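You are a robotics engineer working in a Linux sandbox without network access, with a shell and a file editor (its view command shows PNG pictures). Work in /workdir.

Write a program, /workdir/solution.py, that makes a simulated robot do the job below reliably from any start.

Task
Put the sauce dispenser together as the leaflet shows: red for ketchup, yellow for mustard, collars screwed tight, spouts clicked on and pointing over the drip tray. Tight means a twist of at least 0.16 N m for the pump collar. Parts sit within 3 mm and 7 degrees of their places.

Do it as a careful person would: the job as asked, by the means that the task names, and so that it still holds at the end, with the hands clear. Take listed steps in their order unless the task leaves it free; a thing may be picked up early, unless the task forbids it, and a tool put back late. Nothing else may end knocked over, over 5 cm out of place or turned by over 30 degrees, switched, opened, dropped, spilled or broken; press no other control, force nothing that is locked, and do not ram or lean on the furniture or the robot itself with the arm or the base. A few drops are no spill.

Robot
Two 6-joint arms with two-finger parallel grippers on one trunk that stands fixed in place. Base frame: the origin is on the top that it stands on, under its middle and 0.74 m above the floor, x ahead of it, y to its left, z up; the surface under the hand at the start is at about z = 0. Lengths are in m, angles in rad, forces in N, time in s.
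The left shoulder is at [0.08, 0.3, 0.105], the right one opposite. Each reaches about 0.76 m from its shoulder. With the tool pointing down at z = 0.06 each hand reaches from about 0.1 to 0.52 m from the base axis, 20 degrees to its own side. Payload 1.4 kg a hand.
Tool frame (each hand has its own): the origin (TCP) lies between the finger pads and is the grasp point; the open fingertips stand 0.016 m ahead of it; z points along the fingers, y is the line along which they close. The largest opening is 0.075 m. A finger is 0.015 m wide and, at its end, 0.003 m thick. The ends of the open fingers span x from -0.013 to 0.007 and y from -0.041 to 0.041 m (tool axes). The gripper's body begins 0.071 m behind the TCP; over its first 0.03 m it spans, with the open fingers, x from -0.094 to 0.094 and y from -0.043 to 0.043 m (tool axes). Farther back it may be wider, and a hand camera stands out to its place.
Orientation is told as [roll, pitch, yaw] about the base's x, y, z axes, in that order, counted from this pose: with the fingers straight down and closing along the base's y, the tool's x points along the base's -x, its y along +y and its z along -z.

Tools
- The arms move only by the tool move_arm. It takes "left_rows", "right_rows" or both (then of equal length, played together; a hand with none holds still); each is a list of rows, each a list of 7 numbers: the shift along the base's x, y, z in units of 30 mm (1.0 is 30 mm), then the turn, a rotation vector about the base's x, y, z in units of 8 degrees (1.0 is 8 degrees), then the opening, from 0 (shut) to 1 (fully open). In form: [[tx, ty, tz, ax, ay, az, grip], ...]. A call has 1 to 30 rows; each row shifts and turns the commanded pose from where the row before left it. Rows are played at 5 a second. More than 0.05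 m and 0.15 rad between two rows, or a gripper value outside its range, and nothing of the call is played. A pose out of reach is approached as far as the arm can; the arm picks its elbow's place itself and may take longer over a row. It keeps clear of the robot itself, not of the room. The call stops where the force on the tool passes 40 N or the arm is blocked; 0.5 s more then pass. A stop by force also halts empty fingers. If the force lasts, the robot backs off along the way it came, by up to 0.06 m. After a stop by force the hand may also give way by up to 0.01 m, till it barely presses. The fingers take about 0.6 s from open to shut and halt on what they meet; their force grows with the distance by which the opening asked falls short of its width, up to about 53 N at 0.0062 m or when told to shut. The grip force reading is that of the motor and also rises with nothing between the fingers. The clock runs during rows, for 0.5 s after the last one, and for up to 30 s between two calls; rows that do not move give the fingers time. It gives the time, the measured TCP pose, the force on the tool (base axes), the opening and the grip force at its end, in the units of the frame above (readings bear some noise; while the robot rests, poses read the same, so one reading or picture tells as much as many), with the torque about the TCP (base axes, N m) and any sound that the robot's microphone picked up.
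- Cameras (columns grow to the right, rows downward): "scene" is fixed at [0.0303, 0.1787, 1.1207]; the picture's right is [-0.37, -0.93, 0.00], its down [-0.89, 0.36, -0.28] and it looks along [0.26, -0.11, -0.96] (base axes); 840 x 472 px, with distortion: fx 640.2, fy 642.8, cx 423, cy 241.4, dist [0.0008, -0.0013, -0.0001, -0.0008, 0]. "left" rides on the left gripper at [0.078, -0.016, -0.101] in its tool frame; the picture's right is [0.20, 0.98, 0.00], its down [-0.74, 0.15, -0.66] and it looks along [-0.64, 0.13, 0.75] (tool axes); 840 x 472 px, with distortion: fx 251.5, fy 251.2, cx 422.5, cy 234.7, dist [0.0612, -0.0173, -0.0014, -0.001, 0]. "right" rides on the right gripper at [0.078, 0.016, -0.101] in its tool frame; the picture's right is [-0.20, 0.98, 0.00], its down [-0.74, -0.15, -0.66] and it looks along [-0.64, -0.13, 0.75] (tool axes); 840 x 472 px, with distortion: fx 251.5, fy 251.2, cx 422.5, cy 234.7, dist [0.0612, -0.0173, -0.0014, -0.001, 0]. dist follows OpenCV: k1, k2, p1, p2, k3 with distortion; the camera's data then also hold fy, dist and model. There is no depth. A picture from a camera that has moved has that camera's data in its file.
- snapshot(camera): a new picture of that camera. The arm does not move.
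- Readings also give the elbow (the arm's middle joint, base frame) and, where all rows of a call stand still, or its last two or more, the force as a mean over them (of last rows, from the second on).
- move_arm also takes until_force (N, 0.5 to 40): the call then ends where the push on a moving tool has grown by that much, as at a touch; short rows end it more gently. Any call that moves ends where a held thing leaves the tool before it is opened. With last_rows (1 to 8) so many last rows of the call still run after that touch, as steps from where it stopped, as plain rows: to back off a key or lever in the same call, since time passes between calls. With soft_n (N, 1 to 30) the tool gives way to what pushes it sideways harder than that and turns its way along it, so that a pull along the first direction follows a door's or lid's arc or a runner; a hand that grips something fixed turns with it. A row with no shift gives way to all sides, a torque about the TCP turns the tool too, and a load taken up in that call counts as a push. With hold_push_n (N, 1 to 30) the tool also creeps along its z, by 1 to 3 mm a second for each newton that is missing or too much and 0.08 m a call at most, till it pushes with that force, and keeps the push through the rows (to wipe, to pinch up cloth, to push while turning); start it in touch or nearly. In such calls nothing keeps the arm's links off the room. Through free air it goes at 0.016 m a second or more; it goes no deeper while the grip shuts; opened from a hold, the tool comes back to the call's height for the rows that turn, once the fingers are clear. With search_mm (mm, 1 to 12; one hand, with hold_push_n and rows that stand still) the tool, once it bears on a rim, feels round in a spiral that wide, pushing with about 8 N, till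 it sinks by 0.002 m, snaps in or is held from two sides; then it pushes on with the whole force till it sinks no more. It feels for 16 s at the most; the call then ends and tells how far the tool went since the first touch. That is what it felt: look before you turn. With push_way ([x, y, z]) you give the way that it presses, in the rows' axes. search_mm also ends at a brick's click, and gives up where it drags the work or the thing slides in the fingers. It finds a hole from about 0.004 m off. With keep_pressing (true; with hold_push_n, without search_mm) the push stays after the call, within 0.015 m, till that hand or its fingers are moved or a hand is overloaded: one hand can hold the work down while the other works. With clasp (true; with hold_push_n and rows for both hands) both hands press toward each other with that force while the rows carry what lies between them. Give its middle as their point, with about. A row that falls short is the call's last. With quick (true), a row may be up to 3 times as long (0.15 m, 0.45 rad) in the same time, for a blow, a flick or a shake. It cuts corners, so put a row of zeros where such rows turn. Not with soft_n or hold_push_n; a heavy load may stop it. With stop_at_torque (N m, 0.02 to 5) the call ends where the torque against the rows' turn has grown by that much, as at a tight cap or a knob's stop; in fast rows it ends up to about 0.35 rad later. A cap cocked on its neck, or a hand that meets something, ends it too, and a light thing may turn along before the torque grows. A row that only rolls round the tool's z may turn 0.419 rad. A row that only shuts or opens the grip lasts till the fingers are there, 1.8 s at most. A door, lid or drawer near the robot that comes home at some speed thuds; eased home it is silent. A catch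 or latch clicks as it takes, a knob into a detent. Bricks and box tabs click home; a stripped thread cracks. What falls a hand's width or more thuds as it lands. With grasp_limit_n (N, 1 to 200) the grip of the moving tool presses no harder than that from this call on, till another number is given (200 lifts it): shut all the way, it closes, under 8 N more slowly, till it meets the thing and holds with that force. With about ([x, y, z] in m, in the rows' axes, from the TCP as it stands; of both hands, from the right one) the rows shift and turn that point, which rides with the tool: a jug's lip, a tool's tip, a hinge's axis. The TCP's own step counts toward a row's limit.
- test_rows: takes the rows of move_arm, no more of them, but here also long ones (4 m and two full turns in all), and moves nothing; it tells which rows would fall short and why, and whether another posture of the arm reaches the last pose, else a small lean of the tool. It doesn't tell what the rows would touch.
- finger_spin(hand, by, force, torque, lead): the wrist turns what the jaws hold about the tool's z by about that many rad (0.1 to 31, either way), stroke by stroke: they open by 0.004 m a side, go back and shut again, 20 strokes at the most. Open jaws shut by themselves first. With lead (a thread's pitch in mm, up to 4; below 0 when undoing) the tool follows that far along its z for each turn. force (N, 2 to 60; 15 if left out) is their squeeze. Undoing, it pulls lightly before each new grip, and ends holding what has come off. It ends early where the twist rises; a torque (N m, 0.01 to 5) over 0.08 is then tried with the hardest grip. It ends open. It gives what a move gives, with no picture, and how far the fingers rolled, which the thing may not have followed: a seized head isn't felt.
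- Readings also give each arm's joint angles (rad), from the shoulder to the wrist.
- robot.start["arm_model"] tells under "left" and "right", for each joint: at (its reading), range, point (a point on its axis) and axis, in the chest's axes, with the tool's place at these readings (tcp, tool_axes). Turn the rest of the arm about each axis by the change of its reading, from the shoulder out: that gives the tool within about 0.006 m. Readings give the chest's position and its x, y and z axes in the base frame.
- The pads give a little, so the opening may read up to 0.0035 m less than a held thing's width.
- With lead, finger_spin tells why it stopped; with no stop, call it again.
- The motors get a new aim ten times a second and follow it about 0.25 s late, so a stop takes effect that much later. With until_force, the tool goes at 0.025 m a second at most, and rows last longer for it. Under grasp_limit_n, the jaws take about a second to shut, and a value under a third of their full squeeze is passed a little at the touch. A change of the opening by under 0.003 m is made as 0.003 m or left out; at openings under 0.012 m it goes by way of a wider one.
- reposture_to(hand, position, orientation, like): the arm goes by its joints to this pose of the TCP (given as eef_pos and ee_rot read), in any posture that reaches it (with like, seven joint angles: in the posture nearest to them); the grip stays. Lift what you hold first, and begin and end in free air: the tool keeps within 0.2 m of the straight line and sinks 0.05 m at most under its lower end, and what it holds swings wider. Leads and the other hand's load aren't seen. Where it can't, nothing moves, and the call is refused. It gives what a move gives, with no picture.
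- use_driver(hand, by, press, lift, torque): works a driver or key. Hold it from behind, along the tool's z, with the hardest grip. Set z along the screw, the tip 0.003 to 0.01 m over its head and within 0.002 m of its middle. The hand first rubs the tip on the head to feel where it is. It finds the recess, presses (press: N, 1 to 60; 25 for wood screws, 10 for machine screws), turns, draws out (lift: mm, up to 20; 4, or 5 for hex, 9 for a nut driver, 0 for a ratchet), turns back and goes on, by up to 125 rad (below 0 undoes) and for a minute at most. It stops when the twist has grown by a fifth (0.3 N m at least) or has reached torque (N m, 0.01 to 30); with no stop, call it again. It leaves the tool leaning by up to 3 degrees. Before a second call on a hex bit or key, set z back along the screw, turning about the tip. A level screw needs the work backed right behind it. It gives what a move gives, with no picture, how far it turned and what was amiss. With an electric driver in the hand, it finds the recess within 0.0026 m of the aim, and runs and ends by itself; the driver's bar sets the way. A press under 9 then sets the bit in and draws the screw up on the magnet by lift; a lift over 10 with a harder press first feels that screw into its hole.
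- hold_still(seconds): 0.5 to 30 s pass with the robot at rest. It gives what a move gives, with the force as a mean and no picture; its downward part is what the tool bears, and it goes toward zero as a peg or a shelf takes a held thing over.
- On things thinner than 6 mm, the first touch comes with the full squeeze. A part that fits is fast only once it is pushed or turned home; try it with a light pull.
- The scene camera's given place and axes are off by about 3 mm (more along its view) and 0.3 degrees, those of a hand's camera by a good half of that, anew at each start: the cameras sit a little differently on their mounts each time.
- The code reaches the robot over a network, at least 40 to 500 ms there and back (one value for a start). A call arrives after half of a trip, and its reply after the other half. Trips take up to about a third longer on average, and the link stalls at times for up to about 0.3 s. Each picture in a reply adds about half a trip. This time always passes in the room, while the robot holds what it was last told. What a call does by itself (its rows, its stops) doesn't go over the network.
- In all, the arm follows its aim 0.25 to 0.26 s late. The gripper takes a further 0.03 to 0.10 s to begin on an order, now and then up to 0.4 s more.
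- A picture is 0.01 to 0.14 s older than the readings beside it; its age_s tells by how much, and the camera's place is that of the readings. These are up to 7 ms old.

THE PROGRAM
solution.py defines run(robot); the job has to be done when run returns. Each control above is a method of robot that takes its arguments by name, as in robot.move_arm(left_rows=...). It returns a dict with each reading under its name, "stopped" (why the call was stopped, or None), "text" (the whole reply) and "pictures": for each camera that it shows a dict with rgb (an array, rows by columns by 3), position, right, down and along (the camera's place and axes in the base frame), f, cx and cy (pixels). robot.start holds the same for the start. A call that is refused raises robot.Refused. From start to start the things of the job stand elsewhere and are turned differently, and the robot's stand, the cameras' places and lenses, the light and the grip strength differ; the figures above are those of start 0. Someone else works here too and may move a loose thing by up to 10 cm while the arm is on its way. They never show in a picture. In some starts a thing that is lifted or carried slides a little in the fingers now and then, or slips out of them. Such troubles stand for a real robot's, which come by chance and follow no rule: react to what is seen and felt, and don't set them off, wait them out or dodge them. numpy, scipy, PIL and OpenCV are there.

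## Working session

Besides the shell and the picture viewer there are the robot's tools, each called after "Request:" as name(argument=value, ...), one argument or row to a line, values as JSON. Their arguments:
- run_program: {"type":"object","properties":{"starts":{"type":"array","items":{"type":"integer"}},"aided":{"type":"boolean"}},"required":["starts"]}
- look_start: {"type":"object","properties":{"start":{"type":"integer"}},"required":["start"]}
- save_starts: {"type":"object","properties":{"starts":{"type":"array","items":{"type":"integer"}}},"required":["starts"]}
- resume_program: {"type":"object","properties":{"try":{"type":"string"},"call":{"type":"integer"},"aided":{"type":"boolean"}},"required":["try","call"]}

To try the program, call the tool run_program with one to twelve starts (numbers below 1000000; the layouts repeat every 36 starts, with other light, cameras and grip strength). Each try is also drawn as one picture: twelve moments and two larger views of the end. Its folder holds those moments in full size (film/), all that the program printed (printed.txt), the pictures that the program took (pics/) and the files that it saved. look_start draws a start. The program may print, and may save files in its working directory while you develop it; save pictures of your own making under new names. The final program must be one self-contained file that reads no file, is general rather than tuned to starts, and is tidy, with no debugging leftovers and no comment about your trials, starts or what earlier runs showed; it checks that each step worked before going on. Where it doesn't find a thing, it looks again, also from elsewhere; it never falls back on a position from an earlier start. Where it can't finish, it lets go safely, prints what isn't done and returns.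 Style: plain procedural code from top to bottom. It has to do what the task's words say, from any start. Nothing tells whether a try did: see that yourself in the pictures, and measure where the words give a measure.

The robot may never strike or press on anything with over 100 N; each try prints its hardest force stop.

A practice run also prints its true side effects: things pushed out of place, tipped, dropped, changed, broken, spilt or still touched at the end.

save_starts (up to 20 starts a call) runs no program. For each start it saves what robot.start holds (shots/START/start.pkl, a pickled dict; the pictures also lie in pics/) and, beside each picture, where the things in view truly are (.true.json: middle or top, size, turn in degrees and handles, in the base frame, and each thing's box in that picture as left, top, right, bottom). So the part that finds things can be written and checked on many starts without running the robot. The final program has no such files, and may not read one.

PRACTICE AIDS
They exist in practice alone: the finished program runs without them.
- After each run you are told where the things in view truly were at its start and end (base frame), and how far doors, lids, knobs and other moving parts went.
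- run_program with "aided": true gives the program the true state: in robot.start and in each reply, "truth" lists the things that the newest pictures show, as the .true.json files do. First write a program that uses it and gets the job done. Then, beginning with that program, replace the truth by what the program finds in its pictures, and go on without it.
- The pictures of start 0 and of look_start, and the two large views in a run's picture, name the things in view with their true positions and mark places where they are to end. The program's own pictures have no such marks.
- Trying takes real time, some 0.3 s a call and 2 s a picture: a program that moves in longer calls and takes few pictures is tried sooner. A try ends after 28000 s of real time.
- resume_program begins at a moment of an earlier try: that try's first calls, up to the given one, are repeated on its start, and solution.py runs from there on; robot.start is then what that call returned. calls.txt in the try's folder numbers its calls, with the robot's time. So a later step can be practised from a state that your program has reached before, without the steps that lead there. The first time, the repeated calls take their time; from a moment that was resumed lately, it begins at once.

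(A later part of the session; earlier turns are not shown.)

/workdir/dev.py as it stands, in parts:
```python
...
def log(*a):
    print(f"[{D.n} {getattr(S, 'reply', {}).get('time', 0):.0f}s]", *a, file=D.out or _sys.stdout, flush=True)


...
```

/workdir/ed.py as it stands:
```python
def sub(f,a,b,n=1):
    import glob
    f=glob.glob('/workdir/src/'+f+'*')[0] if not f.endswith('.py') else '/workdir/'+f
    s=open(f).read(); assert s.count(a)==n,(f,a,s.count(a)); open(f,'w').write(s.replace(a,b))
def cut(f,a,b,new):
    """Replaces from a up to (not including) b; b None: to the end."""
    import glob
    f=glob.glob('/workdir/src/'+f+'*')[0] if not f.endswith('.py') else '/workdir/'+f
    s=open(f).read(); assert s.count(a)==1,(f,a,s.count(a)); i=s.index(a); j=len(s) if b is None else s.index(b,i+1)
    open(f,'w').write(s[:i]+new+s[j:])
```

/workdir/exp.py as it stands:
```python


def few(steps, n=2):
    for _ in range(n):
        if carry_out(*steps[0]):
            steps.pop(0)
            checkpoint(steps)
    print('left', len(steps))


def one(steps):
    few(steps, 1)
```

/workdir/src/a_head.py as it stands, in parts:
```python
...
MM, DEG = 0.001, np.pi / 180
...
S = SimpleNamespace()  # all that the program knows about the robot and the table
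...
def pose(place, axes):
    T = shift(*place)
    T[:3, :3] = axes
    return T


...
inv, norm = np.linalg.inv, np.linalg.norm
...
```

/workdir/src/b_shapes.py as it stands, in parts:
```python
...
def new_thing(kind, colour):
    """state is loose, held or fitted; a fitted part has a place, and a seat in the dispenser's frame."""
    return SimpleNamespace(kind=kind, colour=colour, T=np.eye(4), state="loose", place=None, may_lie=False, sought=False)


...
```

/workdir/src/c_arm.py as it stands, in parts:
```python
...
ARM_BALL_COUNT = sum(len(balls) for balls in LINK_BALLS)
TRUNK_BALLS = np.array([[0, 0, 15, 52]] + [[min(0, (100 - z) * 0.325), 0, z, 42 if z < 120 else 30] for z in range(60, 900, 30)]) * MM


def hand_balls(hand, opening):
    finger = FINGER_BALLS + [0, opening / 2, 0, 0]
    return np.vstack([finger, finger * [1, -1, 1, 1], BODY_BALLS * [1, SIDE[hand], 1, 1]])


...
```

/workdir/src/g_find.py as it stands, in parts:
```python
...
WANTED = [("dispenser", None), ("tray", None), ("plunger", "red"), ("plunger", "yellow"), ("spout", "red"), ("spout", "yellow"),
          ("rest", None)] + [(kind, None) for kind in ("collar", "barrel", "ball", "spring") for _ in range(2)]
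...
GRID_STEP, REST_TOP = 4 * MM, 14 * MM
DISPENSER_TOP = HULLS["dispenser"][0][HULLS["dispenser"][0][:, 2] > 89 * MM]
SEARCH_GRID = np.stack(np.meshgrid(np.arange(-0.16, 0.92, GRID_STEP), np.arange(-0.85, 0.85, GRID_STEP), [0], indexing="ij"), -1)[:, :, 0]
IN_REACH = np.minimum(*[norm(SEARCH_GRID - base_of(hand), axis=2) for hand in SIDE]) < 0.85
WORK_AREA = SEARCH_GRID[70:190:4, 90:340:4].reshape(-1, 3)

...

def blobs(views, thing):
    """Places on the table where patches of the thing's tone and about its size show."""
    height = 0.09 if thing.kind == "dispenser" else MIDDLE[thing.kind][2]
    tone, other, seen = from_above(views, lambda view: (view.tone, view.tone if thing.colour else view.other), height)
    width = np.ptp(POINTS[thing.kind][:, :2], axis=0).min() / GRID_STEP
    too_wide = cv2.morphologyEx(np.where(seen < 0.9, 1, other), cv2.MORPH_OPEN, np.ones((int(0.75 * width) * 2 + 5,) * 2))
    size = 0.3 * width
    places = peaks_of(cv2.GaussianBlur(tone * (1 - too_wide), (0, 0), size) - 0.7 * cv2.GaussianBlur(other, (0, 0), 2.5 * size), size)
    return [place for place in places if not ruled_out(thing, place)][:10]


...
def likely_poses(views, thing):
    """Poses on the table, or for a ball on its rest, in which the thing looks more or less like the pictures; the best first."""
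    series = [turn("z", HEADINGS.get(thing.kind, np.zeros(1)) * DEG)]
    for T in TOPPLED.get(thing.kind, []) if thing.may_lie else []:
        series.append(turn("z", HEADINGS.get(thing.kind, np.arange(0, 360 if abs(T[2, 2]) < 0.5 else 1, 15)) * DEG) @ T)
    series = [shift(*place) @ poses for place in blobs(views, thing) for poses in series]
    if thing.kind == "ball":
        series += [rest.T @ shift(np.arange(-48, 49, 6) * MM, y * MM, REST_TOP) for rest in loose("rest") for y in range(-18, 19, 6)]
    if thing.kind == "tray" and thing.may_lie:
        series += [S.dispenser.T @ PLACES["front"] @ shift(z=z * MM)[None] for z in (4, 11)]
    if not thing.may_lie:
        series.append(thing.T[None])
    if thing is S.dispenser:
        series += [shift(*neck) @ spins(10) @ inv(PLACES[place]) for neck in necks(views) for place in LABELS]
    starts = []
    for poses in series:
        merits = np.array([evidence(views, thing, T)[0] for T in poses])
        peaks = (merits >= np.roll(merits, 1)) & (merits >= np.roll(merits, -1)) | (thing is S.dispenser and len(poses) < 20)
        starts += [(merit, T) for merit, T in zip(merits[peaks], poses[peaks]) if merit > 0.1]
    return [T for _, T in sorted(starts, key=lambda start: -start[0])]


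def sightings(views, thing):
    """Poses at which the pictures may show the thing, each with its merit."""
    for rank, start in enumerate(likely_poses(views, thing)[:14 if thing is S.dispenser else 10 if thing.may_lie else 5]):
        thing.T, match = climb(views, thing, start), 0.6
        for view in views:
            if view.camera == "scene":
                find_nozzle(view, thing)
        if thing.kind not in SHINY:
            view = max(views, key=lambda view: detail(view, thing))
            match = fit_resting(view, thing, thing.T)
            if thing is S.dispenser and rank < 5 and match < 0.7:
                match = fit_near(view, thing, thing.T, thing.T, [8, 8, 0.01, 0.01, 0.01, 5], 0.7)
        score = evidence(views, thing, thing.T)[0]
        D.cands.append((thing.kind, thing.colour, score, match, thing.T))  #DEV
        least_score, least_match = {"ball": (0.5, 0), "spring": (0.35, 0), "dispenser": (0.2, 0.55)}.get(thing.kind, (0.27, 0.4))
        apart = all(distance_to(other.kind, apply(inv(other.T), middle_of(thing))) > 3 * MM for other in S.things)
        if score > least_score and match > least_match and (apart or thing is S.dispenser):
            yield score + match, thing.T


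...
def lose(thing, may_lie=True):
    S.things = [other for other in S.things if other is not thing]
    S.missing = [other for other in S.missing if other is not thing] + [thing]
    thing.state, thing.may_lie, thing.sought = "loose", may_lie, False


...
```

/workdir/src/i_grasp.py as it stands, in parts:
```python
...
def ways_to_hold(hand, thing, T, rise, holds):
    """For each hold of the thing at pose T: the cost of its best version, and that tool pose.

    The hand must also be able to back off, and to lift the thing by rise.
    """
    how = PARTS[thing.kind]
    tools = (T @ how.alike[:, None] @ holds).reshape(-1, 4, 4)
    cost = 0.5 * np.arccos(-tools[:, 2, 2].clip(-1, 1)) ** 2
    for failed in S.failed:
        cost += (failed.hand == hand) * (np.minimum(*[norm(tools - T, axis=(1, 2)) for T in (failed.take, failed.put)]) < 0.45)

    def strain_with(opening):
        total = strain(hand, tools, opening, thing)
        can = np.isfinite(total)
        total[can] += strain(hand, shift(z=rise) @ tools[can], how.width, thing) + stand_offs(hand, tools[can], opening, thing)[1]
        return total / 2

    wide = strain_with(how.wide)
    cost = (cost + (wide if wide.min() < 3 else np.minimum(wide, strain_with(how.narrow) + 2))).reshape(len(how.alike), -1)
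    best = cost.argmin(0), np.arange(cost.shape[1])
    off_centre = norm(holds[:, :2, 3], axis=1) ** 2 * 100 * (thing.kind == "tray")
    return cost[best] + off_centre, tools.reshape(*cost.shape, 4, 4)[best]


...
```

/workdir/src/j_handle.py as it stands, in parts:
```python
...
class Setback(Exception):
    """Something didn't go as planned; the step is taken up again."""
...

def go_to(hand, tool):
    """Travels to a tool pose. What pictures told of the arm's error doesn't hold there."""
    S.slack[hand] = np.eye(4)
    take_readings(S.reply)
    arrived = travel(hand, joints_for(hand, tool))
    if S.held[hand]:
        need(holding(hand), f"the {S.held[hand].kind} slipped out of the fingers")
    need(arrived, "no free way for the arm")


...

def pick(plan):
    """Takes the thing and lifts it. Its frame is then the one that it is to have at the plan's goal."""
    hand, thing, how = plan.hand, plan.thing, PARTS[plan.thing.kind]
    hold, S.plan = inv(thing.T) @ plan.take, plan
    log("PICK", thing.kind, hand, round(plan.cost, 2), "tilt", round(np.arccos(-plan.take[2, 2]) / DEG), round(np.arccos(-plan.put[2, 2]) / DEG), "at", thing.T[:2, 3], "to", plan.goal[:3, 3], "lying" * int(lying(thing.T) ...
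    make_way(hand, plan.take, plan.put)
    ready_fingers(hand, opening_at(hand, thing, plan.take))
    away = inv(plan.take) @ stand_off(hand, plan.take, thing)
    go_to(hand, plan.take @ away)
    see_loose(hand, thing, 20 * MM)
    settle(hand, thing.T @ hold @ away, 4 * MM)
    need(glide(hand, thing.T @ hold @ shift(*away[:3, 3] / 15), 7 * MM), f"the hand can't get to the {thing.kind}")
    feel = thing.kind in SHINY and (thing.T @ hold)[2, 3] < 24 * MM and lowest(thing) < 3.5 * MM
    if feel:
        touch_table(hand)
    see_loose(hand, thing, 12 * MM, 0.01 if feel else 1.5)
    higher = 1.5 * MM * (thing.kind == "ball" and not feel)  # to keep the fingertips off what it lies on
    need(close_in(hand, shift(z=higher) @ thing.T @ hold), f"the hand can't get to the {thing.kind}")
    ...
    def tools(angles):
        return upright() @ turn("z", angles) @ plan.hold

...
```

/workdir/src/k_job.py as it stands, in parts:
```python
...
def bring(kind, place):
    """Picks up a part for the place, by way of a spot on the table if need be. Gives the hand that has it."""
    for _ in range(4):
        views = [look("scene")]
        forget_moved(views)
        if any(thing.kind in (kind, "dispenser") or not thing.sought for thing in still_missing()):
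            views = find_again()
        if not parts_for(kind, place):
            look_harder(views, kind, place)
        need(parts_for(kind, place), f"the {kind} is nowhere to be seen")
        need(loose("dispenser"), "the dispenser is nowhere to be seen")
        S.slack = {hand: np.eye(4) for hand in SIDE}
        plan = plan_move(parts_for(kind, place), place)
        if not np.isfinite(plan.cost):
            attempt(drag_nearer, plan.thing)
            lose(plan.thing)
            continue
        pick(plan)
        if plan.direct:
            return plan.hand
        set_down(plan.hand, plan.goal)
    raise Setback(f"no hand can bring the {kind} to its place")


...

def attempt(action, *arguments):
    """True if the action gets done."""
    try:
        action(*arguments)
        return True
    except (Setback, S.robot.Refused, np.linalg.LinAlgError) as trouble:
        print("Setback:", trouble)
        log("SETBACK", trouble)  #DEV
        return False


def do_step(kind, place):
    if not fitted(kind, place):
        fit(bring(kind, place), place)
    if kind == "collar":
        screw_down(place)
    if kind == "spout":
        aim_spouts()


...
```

View /workdir/v/a.png

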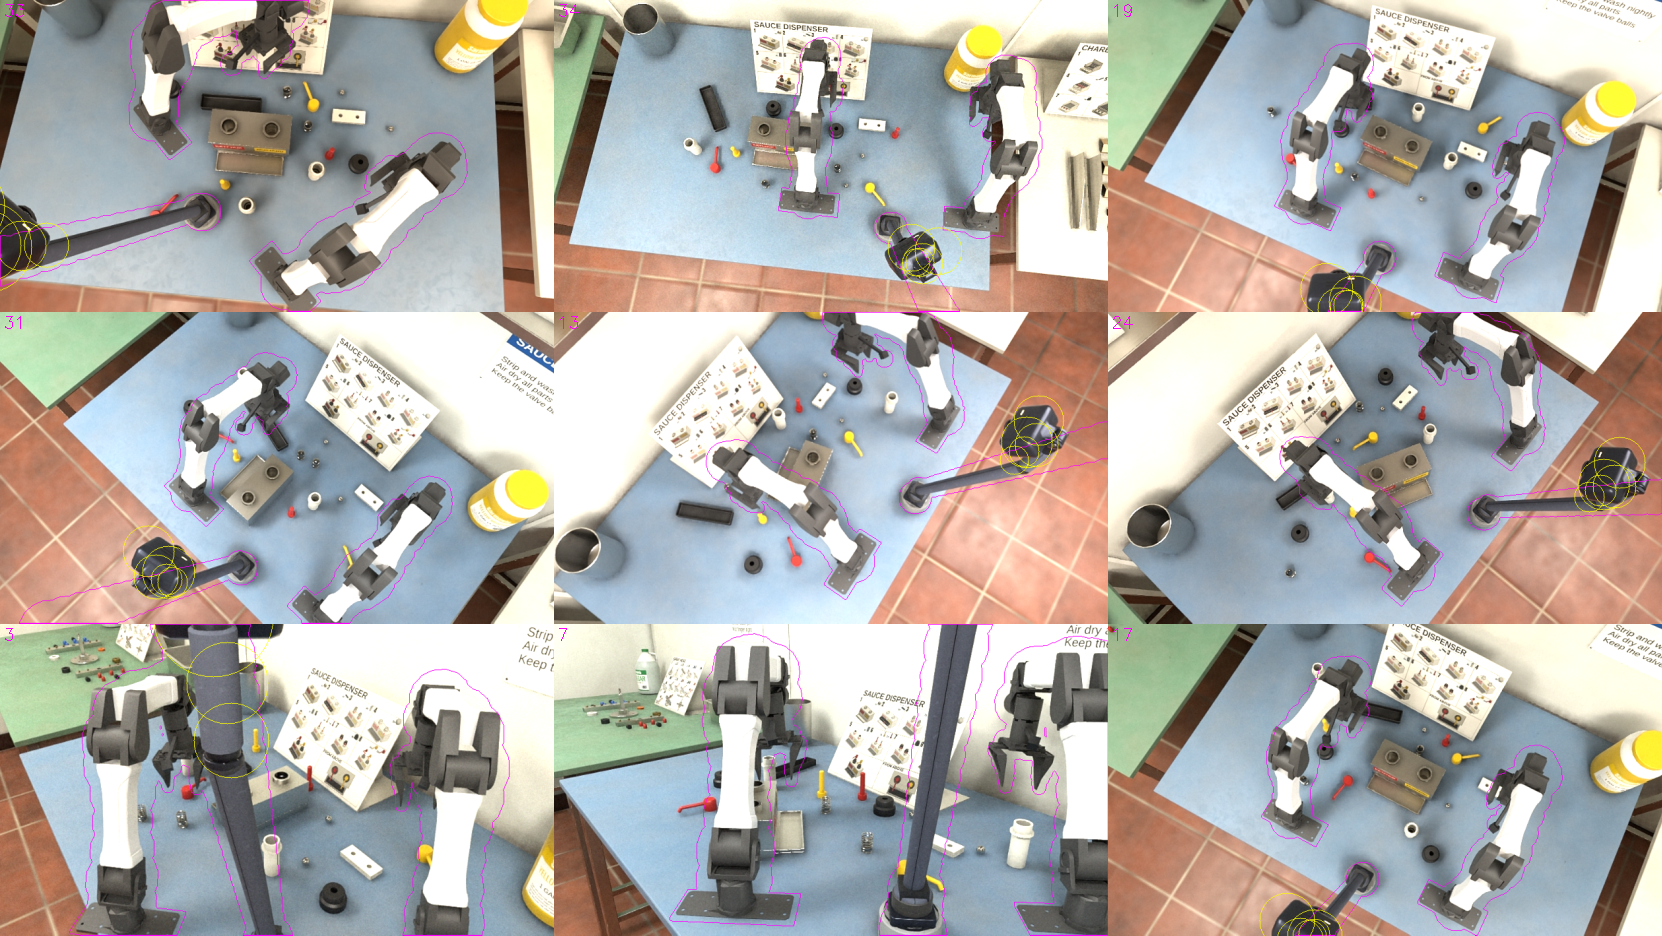

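```bash
cd /workdir && grep -c "no free way\|no hand can\|no room" runs/0[345]*/dbg.txt | grep -v ":0"; sed -n 260,330p src/j_handle.py; grep -n "ghosts" src/*.py | cut -c1-200; sed -n 200,222p runs/052_start141/dbg.txt | cut -c1-200
```

```text
runs/036_start48/dbg.txt:1
runs/040_start43/dbg.txt:3
runs/043_start79/dbg.txt:2
runs/044_start70/dbg.txt:8
runs/044_start73/dbg.txt:3
runs/044_start80/dbg.txt:1
runs/052_start141/dbg.txt:8
runs/052_start142/dbg.txt:8
runs/052_start144/dbg.txt:1
            break
    else:
        spot = shift(z=-lowest(thing)) @ thing.T
        need(room_around(thing, spot) > 5 * MM, f"no room to set the {thing.kind} down")
    set_down(hand, spot)
    if thing.kind not in SHINY:
        lose(thing)


def drag_nearer(thing):
    """Presses the shut fingertips on the top of a thing that is too far off to grasp, and draws it toward the arm."""
    hand = min(SIDE, key=lambda hand: norm(middle_of(thing) - base_of(hand)))
    out, tip = middle_of(thing) - base_of(hand), np.array([0, 0, 16 * MM])
    outward = turn("z", np.arctan2(out[1], out[0]))
    short, tilt, roll = np.reshape(np.meshgrid([0, 6, 12, 18], np.arange(30, 80, 3), np.arange(-90, 91, 15)), (3, -1))
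    holds = outward @ shift(x=-short * MM) @ turn("y", -tilt * DEG) @ DOWN @ turn("z", roll * DEG) @ shift(*-tip)

    def top():
        return shift(*middle_of(thing)[:2], apply(thing.T, POINTS[thing.kind])[:, 2].max())

    pulls = (outward @ turn("z", np.array([0, 20, -20, 40, -40]) * DEG) @ shift(x=-0.11))[:, :3, 3]
    pull = max(pulls, key=lambda pull: gap_to_things(middle_of(thing) + np.outer([0.5, 1], pull), RADIUS[thing.kind], thing).min())
    stations = shift(z=LIFT), np.eye(4), shift(*pull / 2), shift(*pull)
    cost = sum(strain(hand, station @ top() @ holds, 0, thing) for station in stations) + 0.3 * short + 0.05 * tilt
    need(np.isfinite(cost.min()) and norm(out) > 0.5, f"no hand can reach the {thing.kind}")
    hold = holds[cost.argmin()]
    log("DRAG", thing.kind, hand, cost.min(), short[cost.argmin()], tilt[cost.argmin()], roll[cost.argmin()])  #DEV
    make_way(hand, top() @ hold)
    ready_fingers(hand, 0, 12)
    go_to(hand, shift(z=LIFT) @ top() @ hold)
    see_loose(hand, thing, 20 * MM)
    settle(hand, shift(z=8 * MM) @ top() @ hold, 2 * MM)
    D.sunk = []  #DEV
    need(not sink(hand, lambda: (tool_now(hand) @ inv(hold))[2, 3] < top()[2, 3] - 12 * MM), f"the fingers missed the {thing.kind}")
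    log("  on top", D.sunk, difference(tool_now(hand) @ inv(hold), top())[:3] / MM)  #DEV
    path = line_to(hand, shift(*pull) @ tool_now(hand), 5 * MM)
    need(path is not None, f"no hand can reach the {thing.kind}")
    send(hand, leading(hand, path) + push_command(hand, tip, 3))
    log("  dragged", S.reply[hand + "_force"], brief(truth_of(thing)))  #DEV
    glide(hand, shift(z=LIFT) @ tool_now(hand))
    thing.T = shift(*pull) @ thing.T


# ---------------------------------------------------------------- fitting a part

def seat_of(kind, place):
    return PLACES[place] @ shift(z=PARTS[kind].seat)


def over_place(place, height):
    """The pose of the part that is being fitted, with its foot at that height."""
    return S.dispenser.T @ PLACES[place] @ shift(z=height) @ S.plan.aside


def fitted(kind, place):
    return next((t for t in S.things if t.state == "fitted" and t.kind == kind and t.place == place), None)


def past_held(view):
    """The picture without the pixels at and near what its hand holds."""
    thing, mask = S.held[view.camera], view.robot.astype(np.uint8)
    for pixels in silhouettes(view, thing.kind, thing.T) if thing else []:
        paint(mask, pixels)
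    return SimpleNamespace(**{**vars(view), "robot": cv2.dilate(mask, np.ones((5, 5))) > 0})


def take_bearings(hand, place, but=None):
    """Looks, and corrects the hand's believed pose by the dispenser in the picture."""
    view = look(hand)
    frame = S.dispenser.T @ PLACES[place] @ shift(z=0.1 * (place != "front"))
    undo = inv(S.slack[hand])
src/d_motion.py:22:    S.things, S.missing, S.ghosts, S.failed = [], [new_thing(*wanted) for wanted in WANTED], [], []
src/g_find.py:146:    return any(kind == thing.kind and norm((place - ghost)[:2]) < 0.025 for kind, ghost in S.ghosts)
src/j_handle.py:81:        S.ghosts.append((thing.kind, before[:3, 3]))
src/k_job.py:88:    for ghosts in (S.ghosts, []):
src/k_job.py:89:        S.ghosts = ghosts
[590 850s]   seated 0.87 [-0.538  0.273 -0.04  -0.116 -0.252 -0.   ] bear 0.78 [-2.3    1.014  2.012  0.461 -0.017 -0.088] ('pump plunger', [0.211, 0.127, 0.135], 26.0, 0, [0.095, 0.175])
[590 850s] DONE plunger red
[591 850s] PICK plunger left 1.12 tilt 24 24 at [0.103 0.021] to [0.3   0.042 0.097] 
[596 866s]   loose plunger 0.55 0.95 [-0.609 -3.432  0.   ] err [ 2.7 -2.2  0. ]
[600 871s]   loose plunger 0.58 0.95 [-1.739  0.007  0.   ] err [ 1.  -2.2  0. ]
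[601 873s]   miss [0.309 0.699 0.19 ]
[603 874s]   NOTE move_arm stopped in row 5 (left hand): the held thing left the tool; the commanded pose is now the measured one stopped in row 5 (left hand): the held thing left the tool; the comman
[603 876s] SETBACK the plunger slipped out of the fingers
[627 913s]   found plunger yellow [1.47 1.46 0.86] [ 0.099 -0.009] err [ 2.2  3.  -0.5]
[627 913s] SETBACK no hand can reach the plunger
[647 946s]   found plunger yellow [0.72] [ 0.095 -0.026] err [ 5.6 25.  29. ]
[647 946s] PICK plunger right 1.31 tilt 30 30 at [ 0.095 -0.026] to [0.3   0.042 0.097] 
[653 964s]     refit plunger [0.18 0.26 0.14 0.28 0.14 0.26 0.25 0.3  0.33]
[653 964s]   loose plunger -0.08 0.33 [11.481 -9.511  0.   ] err [17.1 15.5 29. ]
[653 964s] SETBACK the plunger is no longer where it was
[725 1115s]   found plunger yellow [1.48 1.12 0.83] [ 0.099 -0.01 ] err [ 2.2  1.6 -0.5]
[725 1115s] PICK plunger left 8.75 tilt 13 90 at [ 0.099 -0.01 ] to [0.3   0.042 0.097] lying
[732 1146s]     refit plunger [0.5  0.5  0.38 0.55 0.29 0.37 0.43 0.36]
[732 1146s]   loose plunger 0.53 0.84 [-2.57  -2.783 -0.   ] err [-0.8 -1.1 -0.5]
[736 1152s]   loose plunger 0.51 0.75 [-0.849  0.149 -0.   ] err [-1.5 -1.  -0.5]
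[741 1156s]   NOTE move_arm None left hand out of reach, approached as far as the arm can: row 1 (row 1: the arm would meet the robot's body; short by 0.005 m and 0.0 rad)
[743 1158s]   NOTE move_arm None left hand out of reach, approached as far as the arm can: row 1 (row 1: the arm would meet the robot's body; short by 0.006 m and 0.0 rad)
[745 1160s]   NOTE move_arm None left hand out of reach, approached as far as the arm can: row 1 (row 1: the arm would meet the robot's body; short by 0.007 m and 0.017 rad)
```

```bash
cd /workdir && cat src/a_head.py src/h_calib.py; cat ed.py
```

```text
"""Assembles the sauce dispenser in the leaflet's order.

Poses are 4x4 matrices in a frame whose z = 0 is the table top. The scene camera maps
the table, the hand cameras calibrate the arms on that map, and every part is then
picked, lined up over its place by sight, fitted and checked.
"""
from itertools import chain, combinations, islice
from types import SimpleNamespace

import cv2
import numpy as np
from scipy import ndimage
from scipy.linalg import block_diag
from scipy.spatial.transform import Rotation

MM, DEG = 0.001, np.pi / 180
SIDE, OTHER = {"left": 1.0, "right": -1.0}, {"left": "right", "right": "left"}
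S = SimpleNamespace()  # all that the program knows about the robot and the table


# ---------------------------------------------------------------- geometry

def shift(x=0.0, y=0.0, z=0.0):
    T = np.tile(np.eye(4), np.broadcast(x, y, z).shape + (1, 1))
    T[..., 0, 3], T[..., 1, 3], T[..., 2, 3] = x, y, z
    return T


def turn(axis, angle):
    i, j = {"x": (1, 2), "y": (2, 0), "z": (0, 1)}[axis]
    T = np.tile(np.eye(4), np.shape(angle) + (1, 1))
    T[..., i, i] = T[..., j, j] = np.cos(angle)
    T[..., j, i], T[..., i, j] = np.sin(angle), -np.sin(angle)
    return T


def pose(place, axes):
    T = shift(*place)
    T[:3, :3] = axes
    return T


def apply(T, points):
    return points @ np.swapaxes(T[..., :3, :3], -1, -2) + (T[..., None, :3, 3] if T.ndim > 2 else T[:3, 3])


def nudged(T, step):
    """T shifted by step[:3] and turned about its own origin by step[3:], in the outer axes."""
    return pose(T[:3, 3] + step[:3], cv2.Rodrigues(np.array(step[3:], float))[0] @ T[:3, :3])


def difference(T, origin):
    """The step that nudges origin to T."""
    return np.r_[T[:3, 3] - origin[:3, 3], Rotation.from_matrix(T[:3, :3] @ origin[:3, :3].T).as_rotvec()]


def axes_along(direction):
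    z = direction / norm(direction)
    x = np.cross([0, 1, 0] if abs(z[1]) < 0.9 else [1, 0, 0], z)
    x /= norm(x)
    return np.array([x, np.cross(z, x), z]).T


def heading(T):
    return np.arctan2(T[1, 0], T[0, 0])


def leaning(T):
    return np.arccos(np.clip(T[2, 2], -1, 1))


inv, norm = np.linalg.inv, np.linalg.norm
DOWN = turn("y", np.pi)



# ---------------------------------------------------------------- calibrating the arms

def landmarks():
    return [t for t in S.things if t.state == "loose" and t.kind not in ("spring", "ball")]


def tool_error(hand, q, calibration):
    return true_links(hand, q, calibration)[-1][:3, 3] - links(hand, q)[-1][:3, 3]


def guess_wrist(hand, views):
    """Tries the wrist's joint offsets on a grid, for those that lay the map best over the pictures' edges."""
    scorers = [(view, *edge_scorer(view, landmarks())) for view in views]

    def calibration_for(offsets):
        calibration = np.r_[0, 0, 0, offsets, np.zeros(9)]
        calibration[6:9] = -tool_error(hand, S.home[hand], calibration)
        return calibration

    def merit(calibration):
        total = 0
        for view, points, rate in scorers:
            view.T = camera_at(hand, view.q, calibration)
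            total += rate(project(view, points))
        return total

    best = np.zeros(3)
    for steps in (np.arange(-7.5, 7.6, 1.5), np.arange(-1, 1.1, 0.5)):
        grid = best + np.array(np.meshgrid(steps, steps, steps)).reshape(3, -1).T * DEG
        best = max(grid, key=lambda offsets: merit(calibration_for(offsets)) - norm(offsets))
    return calibration_for(best)


def adjust_all(views, reaches):
    """Fits the arms, the scene camera and the things' places to all pictures together.

    Gives for each picture the share of the expected edges that it confirms.
    """
    things = landmarks()
    first = {"left": 0, "right": 15, "scene": 30, "things": 36, "views": 36 + 3 * len(things)}
    doubt = np.r_[ARM_DOUBT, ARM_DOUBT, [4 * MM] * 3, [0.3 * DEG] * 3, [10 * MM, 10 * MM, 5 * DEG] * len(things),
                  ([0.5 * MM] * 3 + [0.15 * DEG] * 3) * len(views)]
    belief = np.diag(doubt ** -2.0)
    for hand in SIDE:  # at the start, the tool is about where it is read
        J = np.zeros((3, len(doubt)))
        J[:, first[hand]:first[hand] + 15] = np.array([tool_error(hand, S.home[hand], e) - tool_error(hand, S.home[hand], 0 * e)
                                                       for e in np.eye(15) * 1e-5]).T / 1e-5
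        belief += J.T @ J / (4 * MM) ** 2
    x = np.zeros(len(doubt))
    x[:36] = np.r_[S.calibration["left"], S.calibration["right"], S.scene_error]
    before = [thing.T for thing in things]

    def camera(k, x):
        view, at = views[k], first[views[k].camera]
        if view.camera == "scene":
            return nudged(view.given, x[at:at + 6])
        return nudged(camera_at(view.camera, view.q, x[at:at + 15]), x[first["views"] + 6 * k:][:6])

    for reach in reaches:
        blocks, matches = [], []
        for k, view in enumerate(views):
            view.T = camera(k, x)
            columns = np.r_[first[view.camera] + np.arange(6 if view.camera == "scene" else 15), first["views"] + 6 * k + np.arange(6)]
            moves = np.array([difference(camera(k, x + 1e-5 * (np.arange(len(x)) == c)), view.T) for c in columns]).T / 1e-5
            within = min(reach, 3) if view.camera == "scene" else reach
            found = [(n, edge_terms(view, thing, thing.T[:3, 3], within)) for n, thing in enumerate(things)]
            found = [(n, terms) for n, terms in found if terms]
            for n, terms in found:
                lever = things[n].T[:3, 3] - view.T[:3, 3]
                J = -terms.J @ np.vstack([moves[:3] + np.cross(moves[3:].T, lever).T, moves[3:]])
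                blocks.append((terms, within, np.c_[J, terms.J[:, [0, 1, 5]]], np.r_[columns, first["things"] + 3 * n + np.arange(3)]))
            matches.append(confirmed([terms for _, terms in found]))
        step = np.zeros(len(x))
        for _ in range(4):
            H, g = belief.copy(), -belief @ x
            for terms, within, J, columns in blocks:
                weighted = J.T * robust(terms, terms.offsets - J @ step[columns], within) * 0.3
                H[np.ix_(columns, columns)] += weighted @ J
                g[columns] += weighted @ terms.offsets
            step = np.linalg.solve(H, g)
        x += step
        for n, thing in enumerate(things):
            dx, dy, spin = x[first["things"] + 3 * n:][:3]
            thing.T = nudged(before[n], np.array([dx, dy, 0, 0, 0, spin]))
    S.calibration, S.scene_error = {"left": x[:15], "right": x[15:30]}, x[30:36]
    return matches


def lookout(hand, swing, out, height, tilt, roll=0):
    """Joint readings, one or none, that hold the hand in free air at that place, tilted outward by that much or a little more."""
    T = shift(*base_of(hand)) @ turn("z", swing) @ shift(out, 0, height) @ turn("y", -(tilt + np.arange(0, 25, 5)) * DEG)
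    q = joints_for(hand, T @ DOWN @ turn("z", -roll * SIDE[hand] * DEG))
    q = q[joint_room(q) > 0.06][:1]
    return list(q[clearance(hand, q, FULL_OPENING) > 30 * MM]) if len(q) else []


def lookouts(hand, target):
    """Joint readings from which the hand's camera sees the target from above, in varied postures."""
    toward = target[:2] - base_of(hand)[:2]
    near = np.clip(norm(toward) - 0.16, 0.14, 0.4)
    for swing, out, *rest in ((0, 0, 0.25, 20, 0), (0.45, 0.08, 0.22, 25, -55), (-0.45, 0.08, 0.22, 25, 55), (0.15, 0.12, 0.22, 30, -10),
                              (-0.3, -0.05, 0.2, 10, 10), (0.5, 0, 0.2, 15, 0), (0, -0.08, 0.3, 30, 30), (0.2, -0.1, 0.26, 20, -30)):
        yield from lookout(hand, np.arctan2(toward[1], toward[0]) + swing * SIDE[hand], max(near + out, 0.14), *rest)


def panorama(hand):
    """Joint readings from which the hand's camera sees the whole table, from high up near the arm's base."""
    for swing in (0.95, 0.1, -0.75):
        yield from lookout(hand, swing * SIDE[hand], 0.17, 0.28, 35)


def pictures_from(hand, stations, count):
    views, S.slack[hand] = [], np.eye(4)
    for q in stations:
        if len(views) < count and travel(hand, q):
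            views.append(look(hand))
    return views


def calibrate(views, stations):
    """Adds each hand's pictures from its stations to the views, and calibrates both arms on them all."""
    for hand in SIDE:
        views += pictures_from(hand, stations(hand), 5)
        park(hand)
        S.calibration[hand] = guess_wrist(hand, [view for view in views if view.camera == hand])
    matches = adjust_all(views, (10, 7, 5, 3, 2, 2))
    log("calibration", np.round(matches, 2))  #DEV
    log("  ", {h: (np.round(c[:6] / DEG, 2), np.round(c[6:12] / MM, 1)) for h, c in S.calibration.items()})  #DEV
def sub(f,a,b,n=1):
    import glob
    f=glob.glob('/workdir/src/'+f+'*')[0] if not f.endswith('.py') else '/workdir/'+f
    s=open(f).read(); assert s.count(a)==n,(f,a,s.count(a)); open(f,'w').write(s.replace(a,b))
def cut(f,a,b,new):
    """Replaces from a up to (not including) b; b None: to the end."""
    import glob
    f=glob.glob('/workdir/src/'+f+'*')[0] if not f.endswith('.py') else '/workdir/'+f
    s=open(f).read(); assert s.count(a)==1,(f,a,s.count(a)); i=s.index(a); j=len(s) if b is None else s.index(b,i+1)
    open(f,'w').write(s[:i]+new+s[j:])
```

```bash
cd /workdir && cat > e.py <<'E'
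from ed import *
cut('c_','TRUNK_BALLS = np.array','\n\n\ndef hand_balls','''TRUNK_BALLS = np.array([[0, 0, 15, 52], [-122, -20, 680, 54], [-122, 24, 680, 54], [-150, 0, 660, 50]]
                       + [[np.clip((100 - z) * 0.325, -140, 0), 0, z, 42 if z < 120 else 30] for z in range(60, 640, 30)]) * MM''')
sub('g_','np.arange(-0.16, 0.92, GRID_STEP)','np.arange(-0.28, 0.92, GRID_STEP)')
sub('g_','SEARCH_GRID[70:190:4, 90:340:4]','SEARCH_GRID[100:220:4, 90:340:4]')
sub('d_','S.things, S.missing, S.ghosts, S.failed = [], [new_thing(*wanted) for wanted in WANTED], [], []','S.things, S.missing = [], [new_thing(*wanted) for wanted in WANTED]\n    S.ghosts, S.barred, S.failed = [], [], []')
sub('g_','''def blobs(views, thing):''','''def barred_hands(T):
    """The hands that have found no way to a thing at about that pose."""
    return [hand for hand, place in S.barred if norm((T[:3, 3] - place)[:2]) < 0.03]


def oddness(T):
    """Parts are less likely to lie behind the arms, or where a hand couldn't get at them."""
    return 0.25 * (T[0, 3] < 0.03) + 0.25 * bool(barred_hands(T))


def blobs(views, thing):''')
sub('g_','starts += [(merit, T) for merit','starts += [(merit - oddness(T), T) for merit')
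sub('g_','yield score + match, thing.T','yield score + match - oddness(thing.T), thing.T')
sub('i_','''    cost = 0.5 * np.arccos(-tools[:, 2, 2].clip(-1, 1)) ** 2
''','''    cost = 0.5 * np.arccos(-tools[:, 2, 2].clip(-1, 1)) ** 2 + 4 * barred_hands(T).count(hand)
''')
sub('j_','''def pick(plan):''','''def bar(hand, thing):
    """Notes that the hand found no way to the thing. If that has happened before, the thing is sought afresh."""
    if barred_hands(thing.T):
        lose(thing, thing.may_lie)
    S.barred.append((hand, thing.T[:3, 3]))


def pick(plan):''')
sub('j_','''    go_to(hand, plan.take @ away)
''','''    if not attempt(go_to, hand, plan.take @ away):
        bar(hand, thing)
        raise Setback(f"the hand can't get to the {thing.kind}")
''')
sub('k_','''            attempt(drag_nearer, plan.thing)
''','''            if not attempt(drag_nearer, plan.thing):
                bar(None, plan.thing)
''')
cut('k_','def attempt(action','def do_step','')
sub('j_','''def go_to(hand, tool):''','''def attempt(action, *arguments):
    """True if the action gets done."""
    try:
        action(*arguments)
        return True
    except (Setback, S.robot.Refused, np.linalg.LinAlgError) as trouble:
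        print("Setback:", trouble)
        log("SETBACK", trouble)  #DEV
        return False


def go_to(hand, tool):''')
E
python3 e.py; cat build.py; grep -n "extra" src/*.py dev*.py 2>/dev/null | cut -c1-200; ls *.py; grep -n "SEARCH_GRID" src/*.py | cut -c1-140
```

```text
"""build.py final | dev [RUN CALL [function in exp.py]]"""
import sys,glob,os
def source(dev,resume=None):
    s=''.join(open(f).read() for f in sorted(glob.glob('/workdir/src/*.py')))
    if not dev: return ''.join(l for l in s.splitlines(True) if '#DEV' not in l)
    return s+open('/workdir/dev.py').read()+f'\nRESUME = {resume!r}\n'+f"STEPS[:] = STEPS[:{os.environ.get('N', 13)}]\n"+(open('/workdir/exp.py').read() if resume and len(resume)>2 else '')
if __name__=='__main__':
    a=sys.argv[2:]
    s=source(sys.argv[1]=='dev',(a[0],int(a[1]),*a[2:]) if a else None); compile(s,'solution.py','exec')
    open('/workdir/solution.py','w').write(s); print(len(s.splitlines()),'lines')
dev.py:67:                        extra={k: _copy.deepcopy(getattr(S, k)) for k in ('scene_error', 'slack')}))
an.py
ba.py
ba2.py
ba3.py
build.py
calib.py
cl.py
cm.py
cp.py
crop.py
dev.py
e.py
ed.py
errm.py
exp.py
exp1.py
exp_old.py
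hv.py
hx.py
hx2.py
jl.py
lg.py
maps.py
mont.py
off.py
pl.py
rel.py
rp.py
show.py
sl.py
solution.py
sq.py
sv.py
t.py
t1.py
t10.py
t11.py
t12.py
t13.py
t2.py
t3.py
t4.py
t5.py
t6.py
t7.py
t8.py
t9.py
tr.py
why.py
why2.py
src/g_find.py:11:SEARCH_GRID = np.stack(np.meshgrid(np.arange(-0.28, 0.92, GRID_STEP), np.arange(-0.85, 0.85, GRID_STEP), [0], indexing="ij"
src/g_find.py:12:IN_REACH = np.minimum(*[norm(SEARCH_GRID - base_of(hand), axis=2) for hand in SIDE]) < 0.85
src/g_find.py:13:WORK_AREA = SEARCH_GRID[100:220:4, 90:340:4].reshape(-1, 3)
src/g_find.py:134:        pixels = project(view, SEARCH_GRID + [0, 0, height]).astype(np.float32)
src/g_find.py:141:    return SEARCH_GRID[peaks][np.argsort(-response[peaks])]
```

```bash
cd /workdir && python3 build.py dev && python3 -m pyflakes solution.py 2>/dev/null | head
```

```text
2760 lines
```

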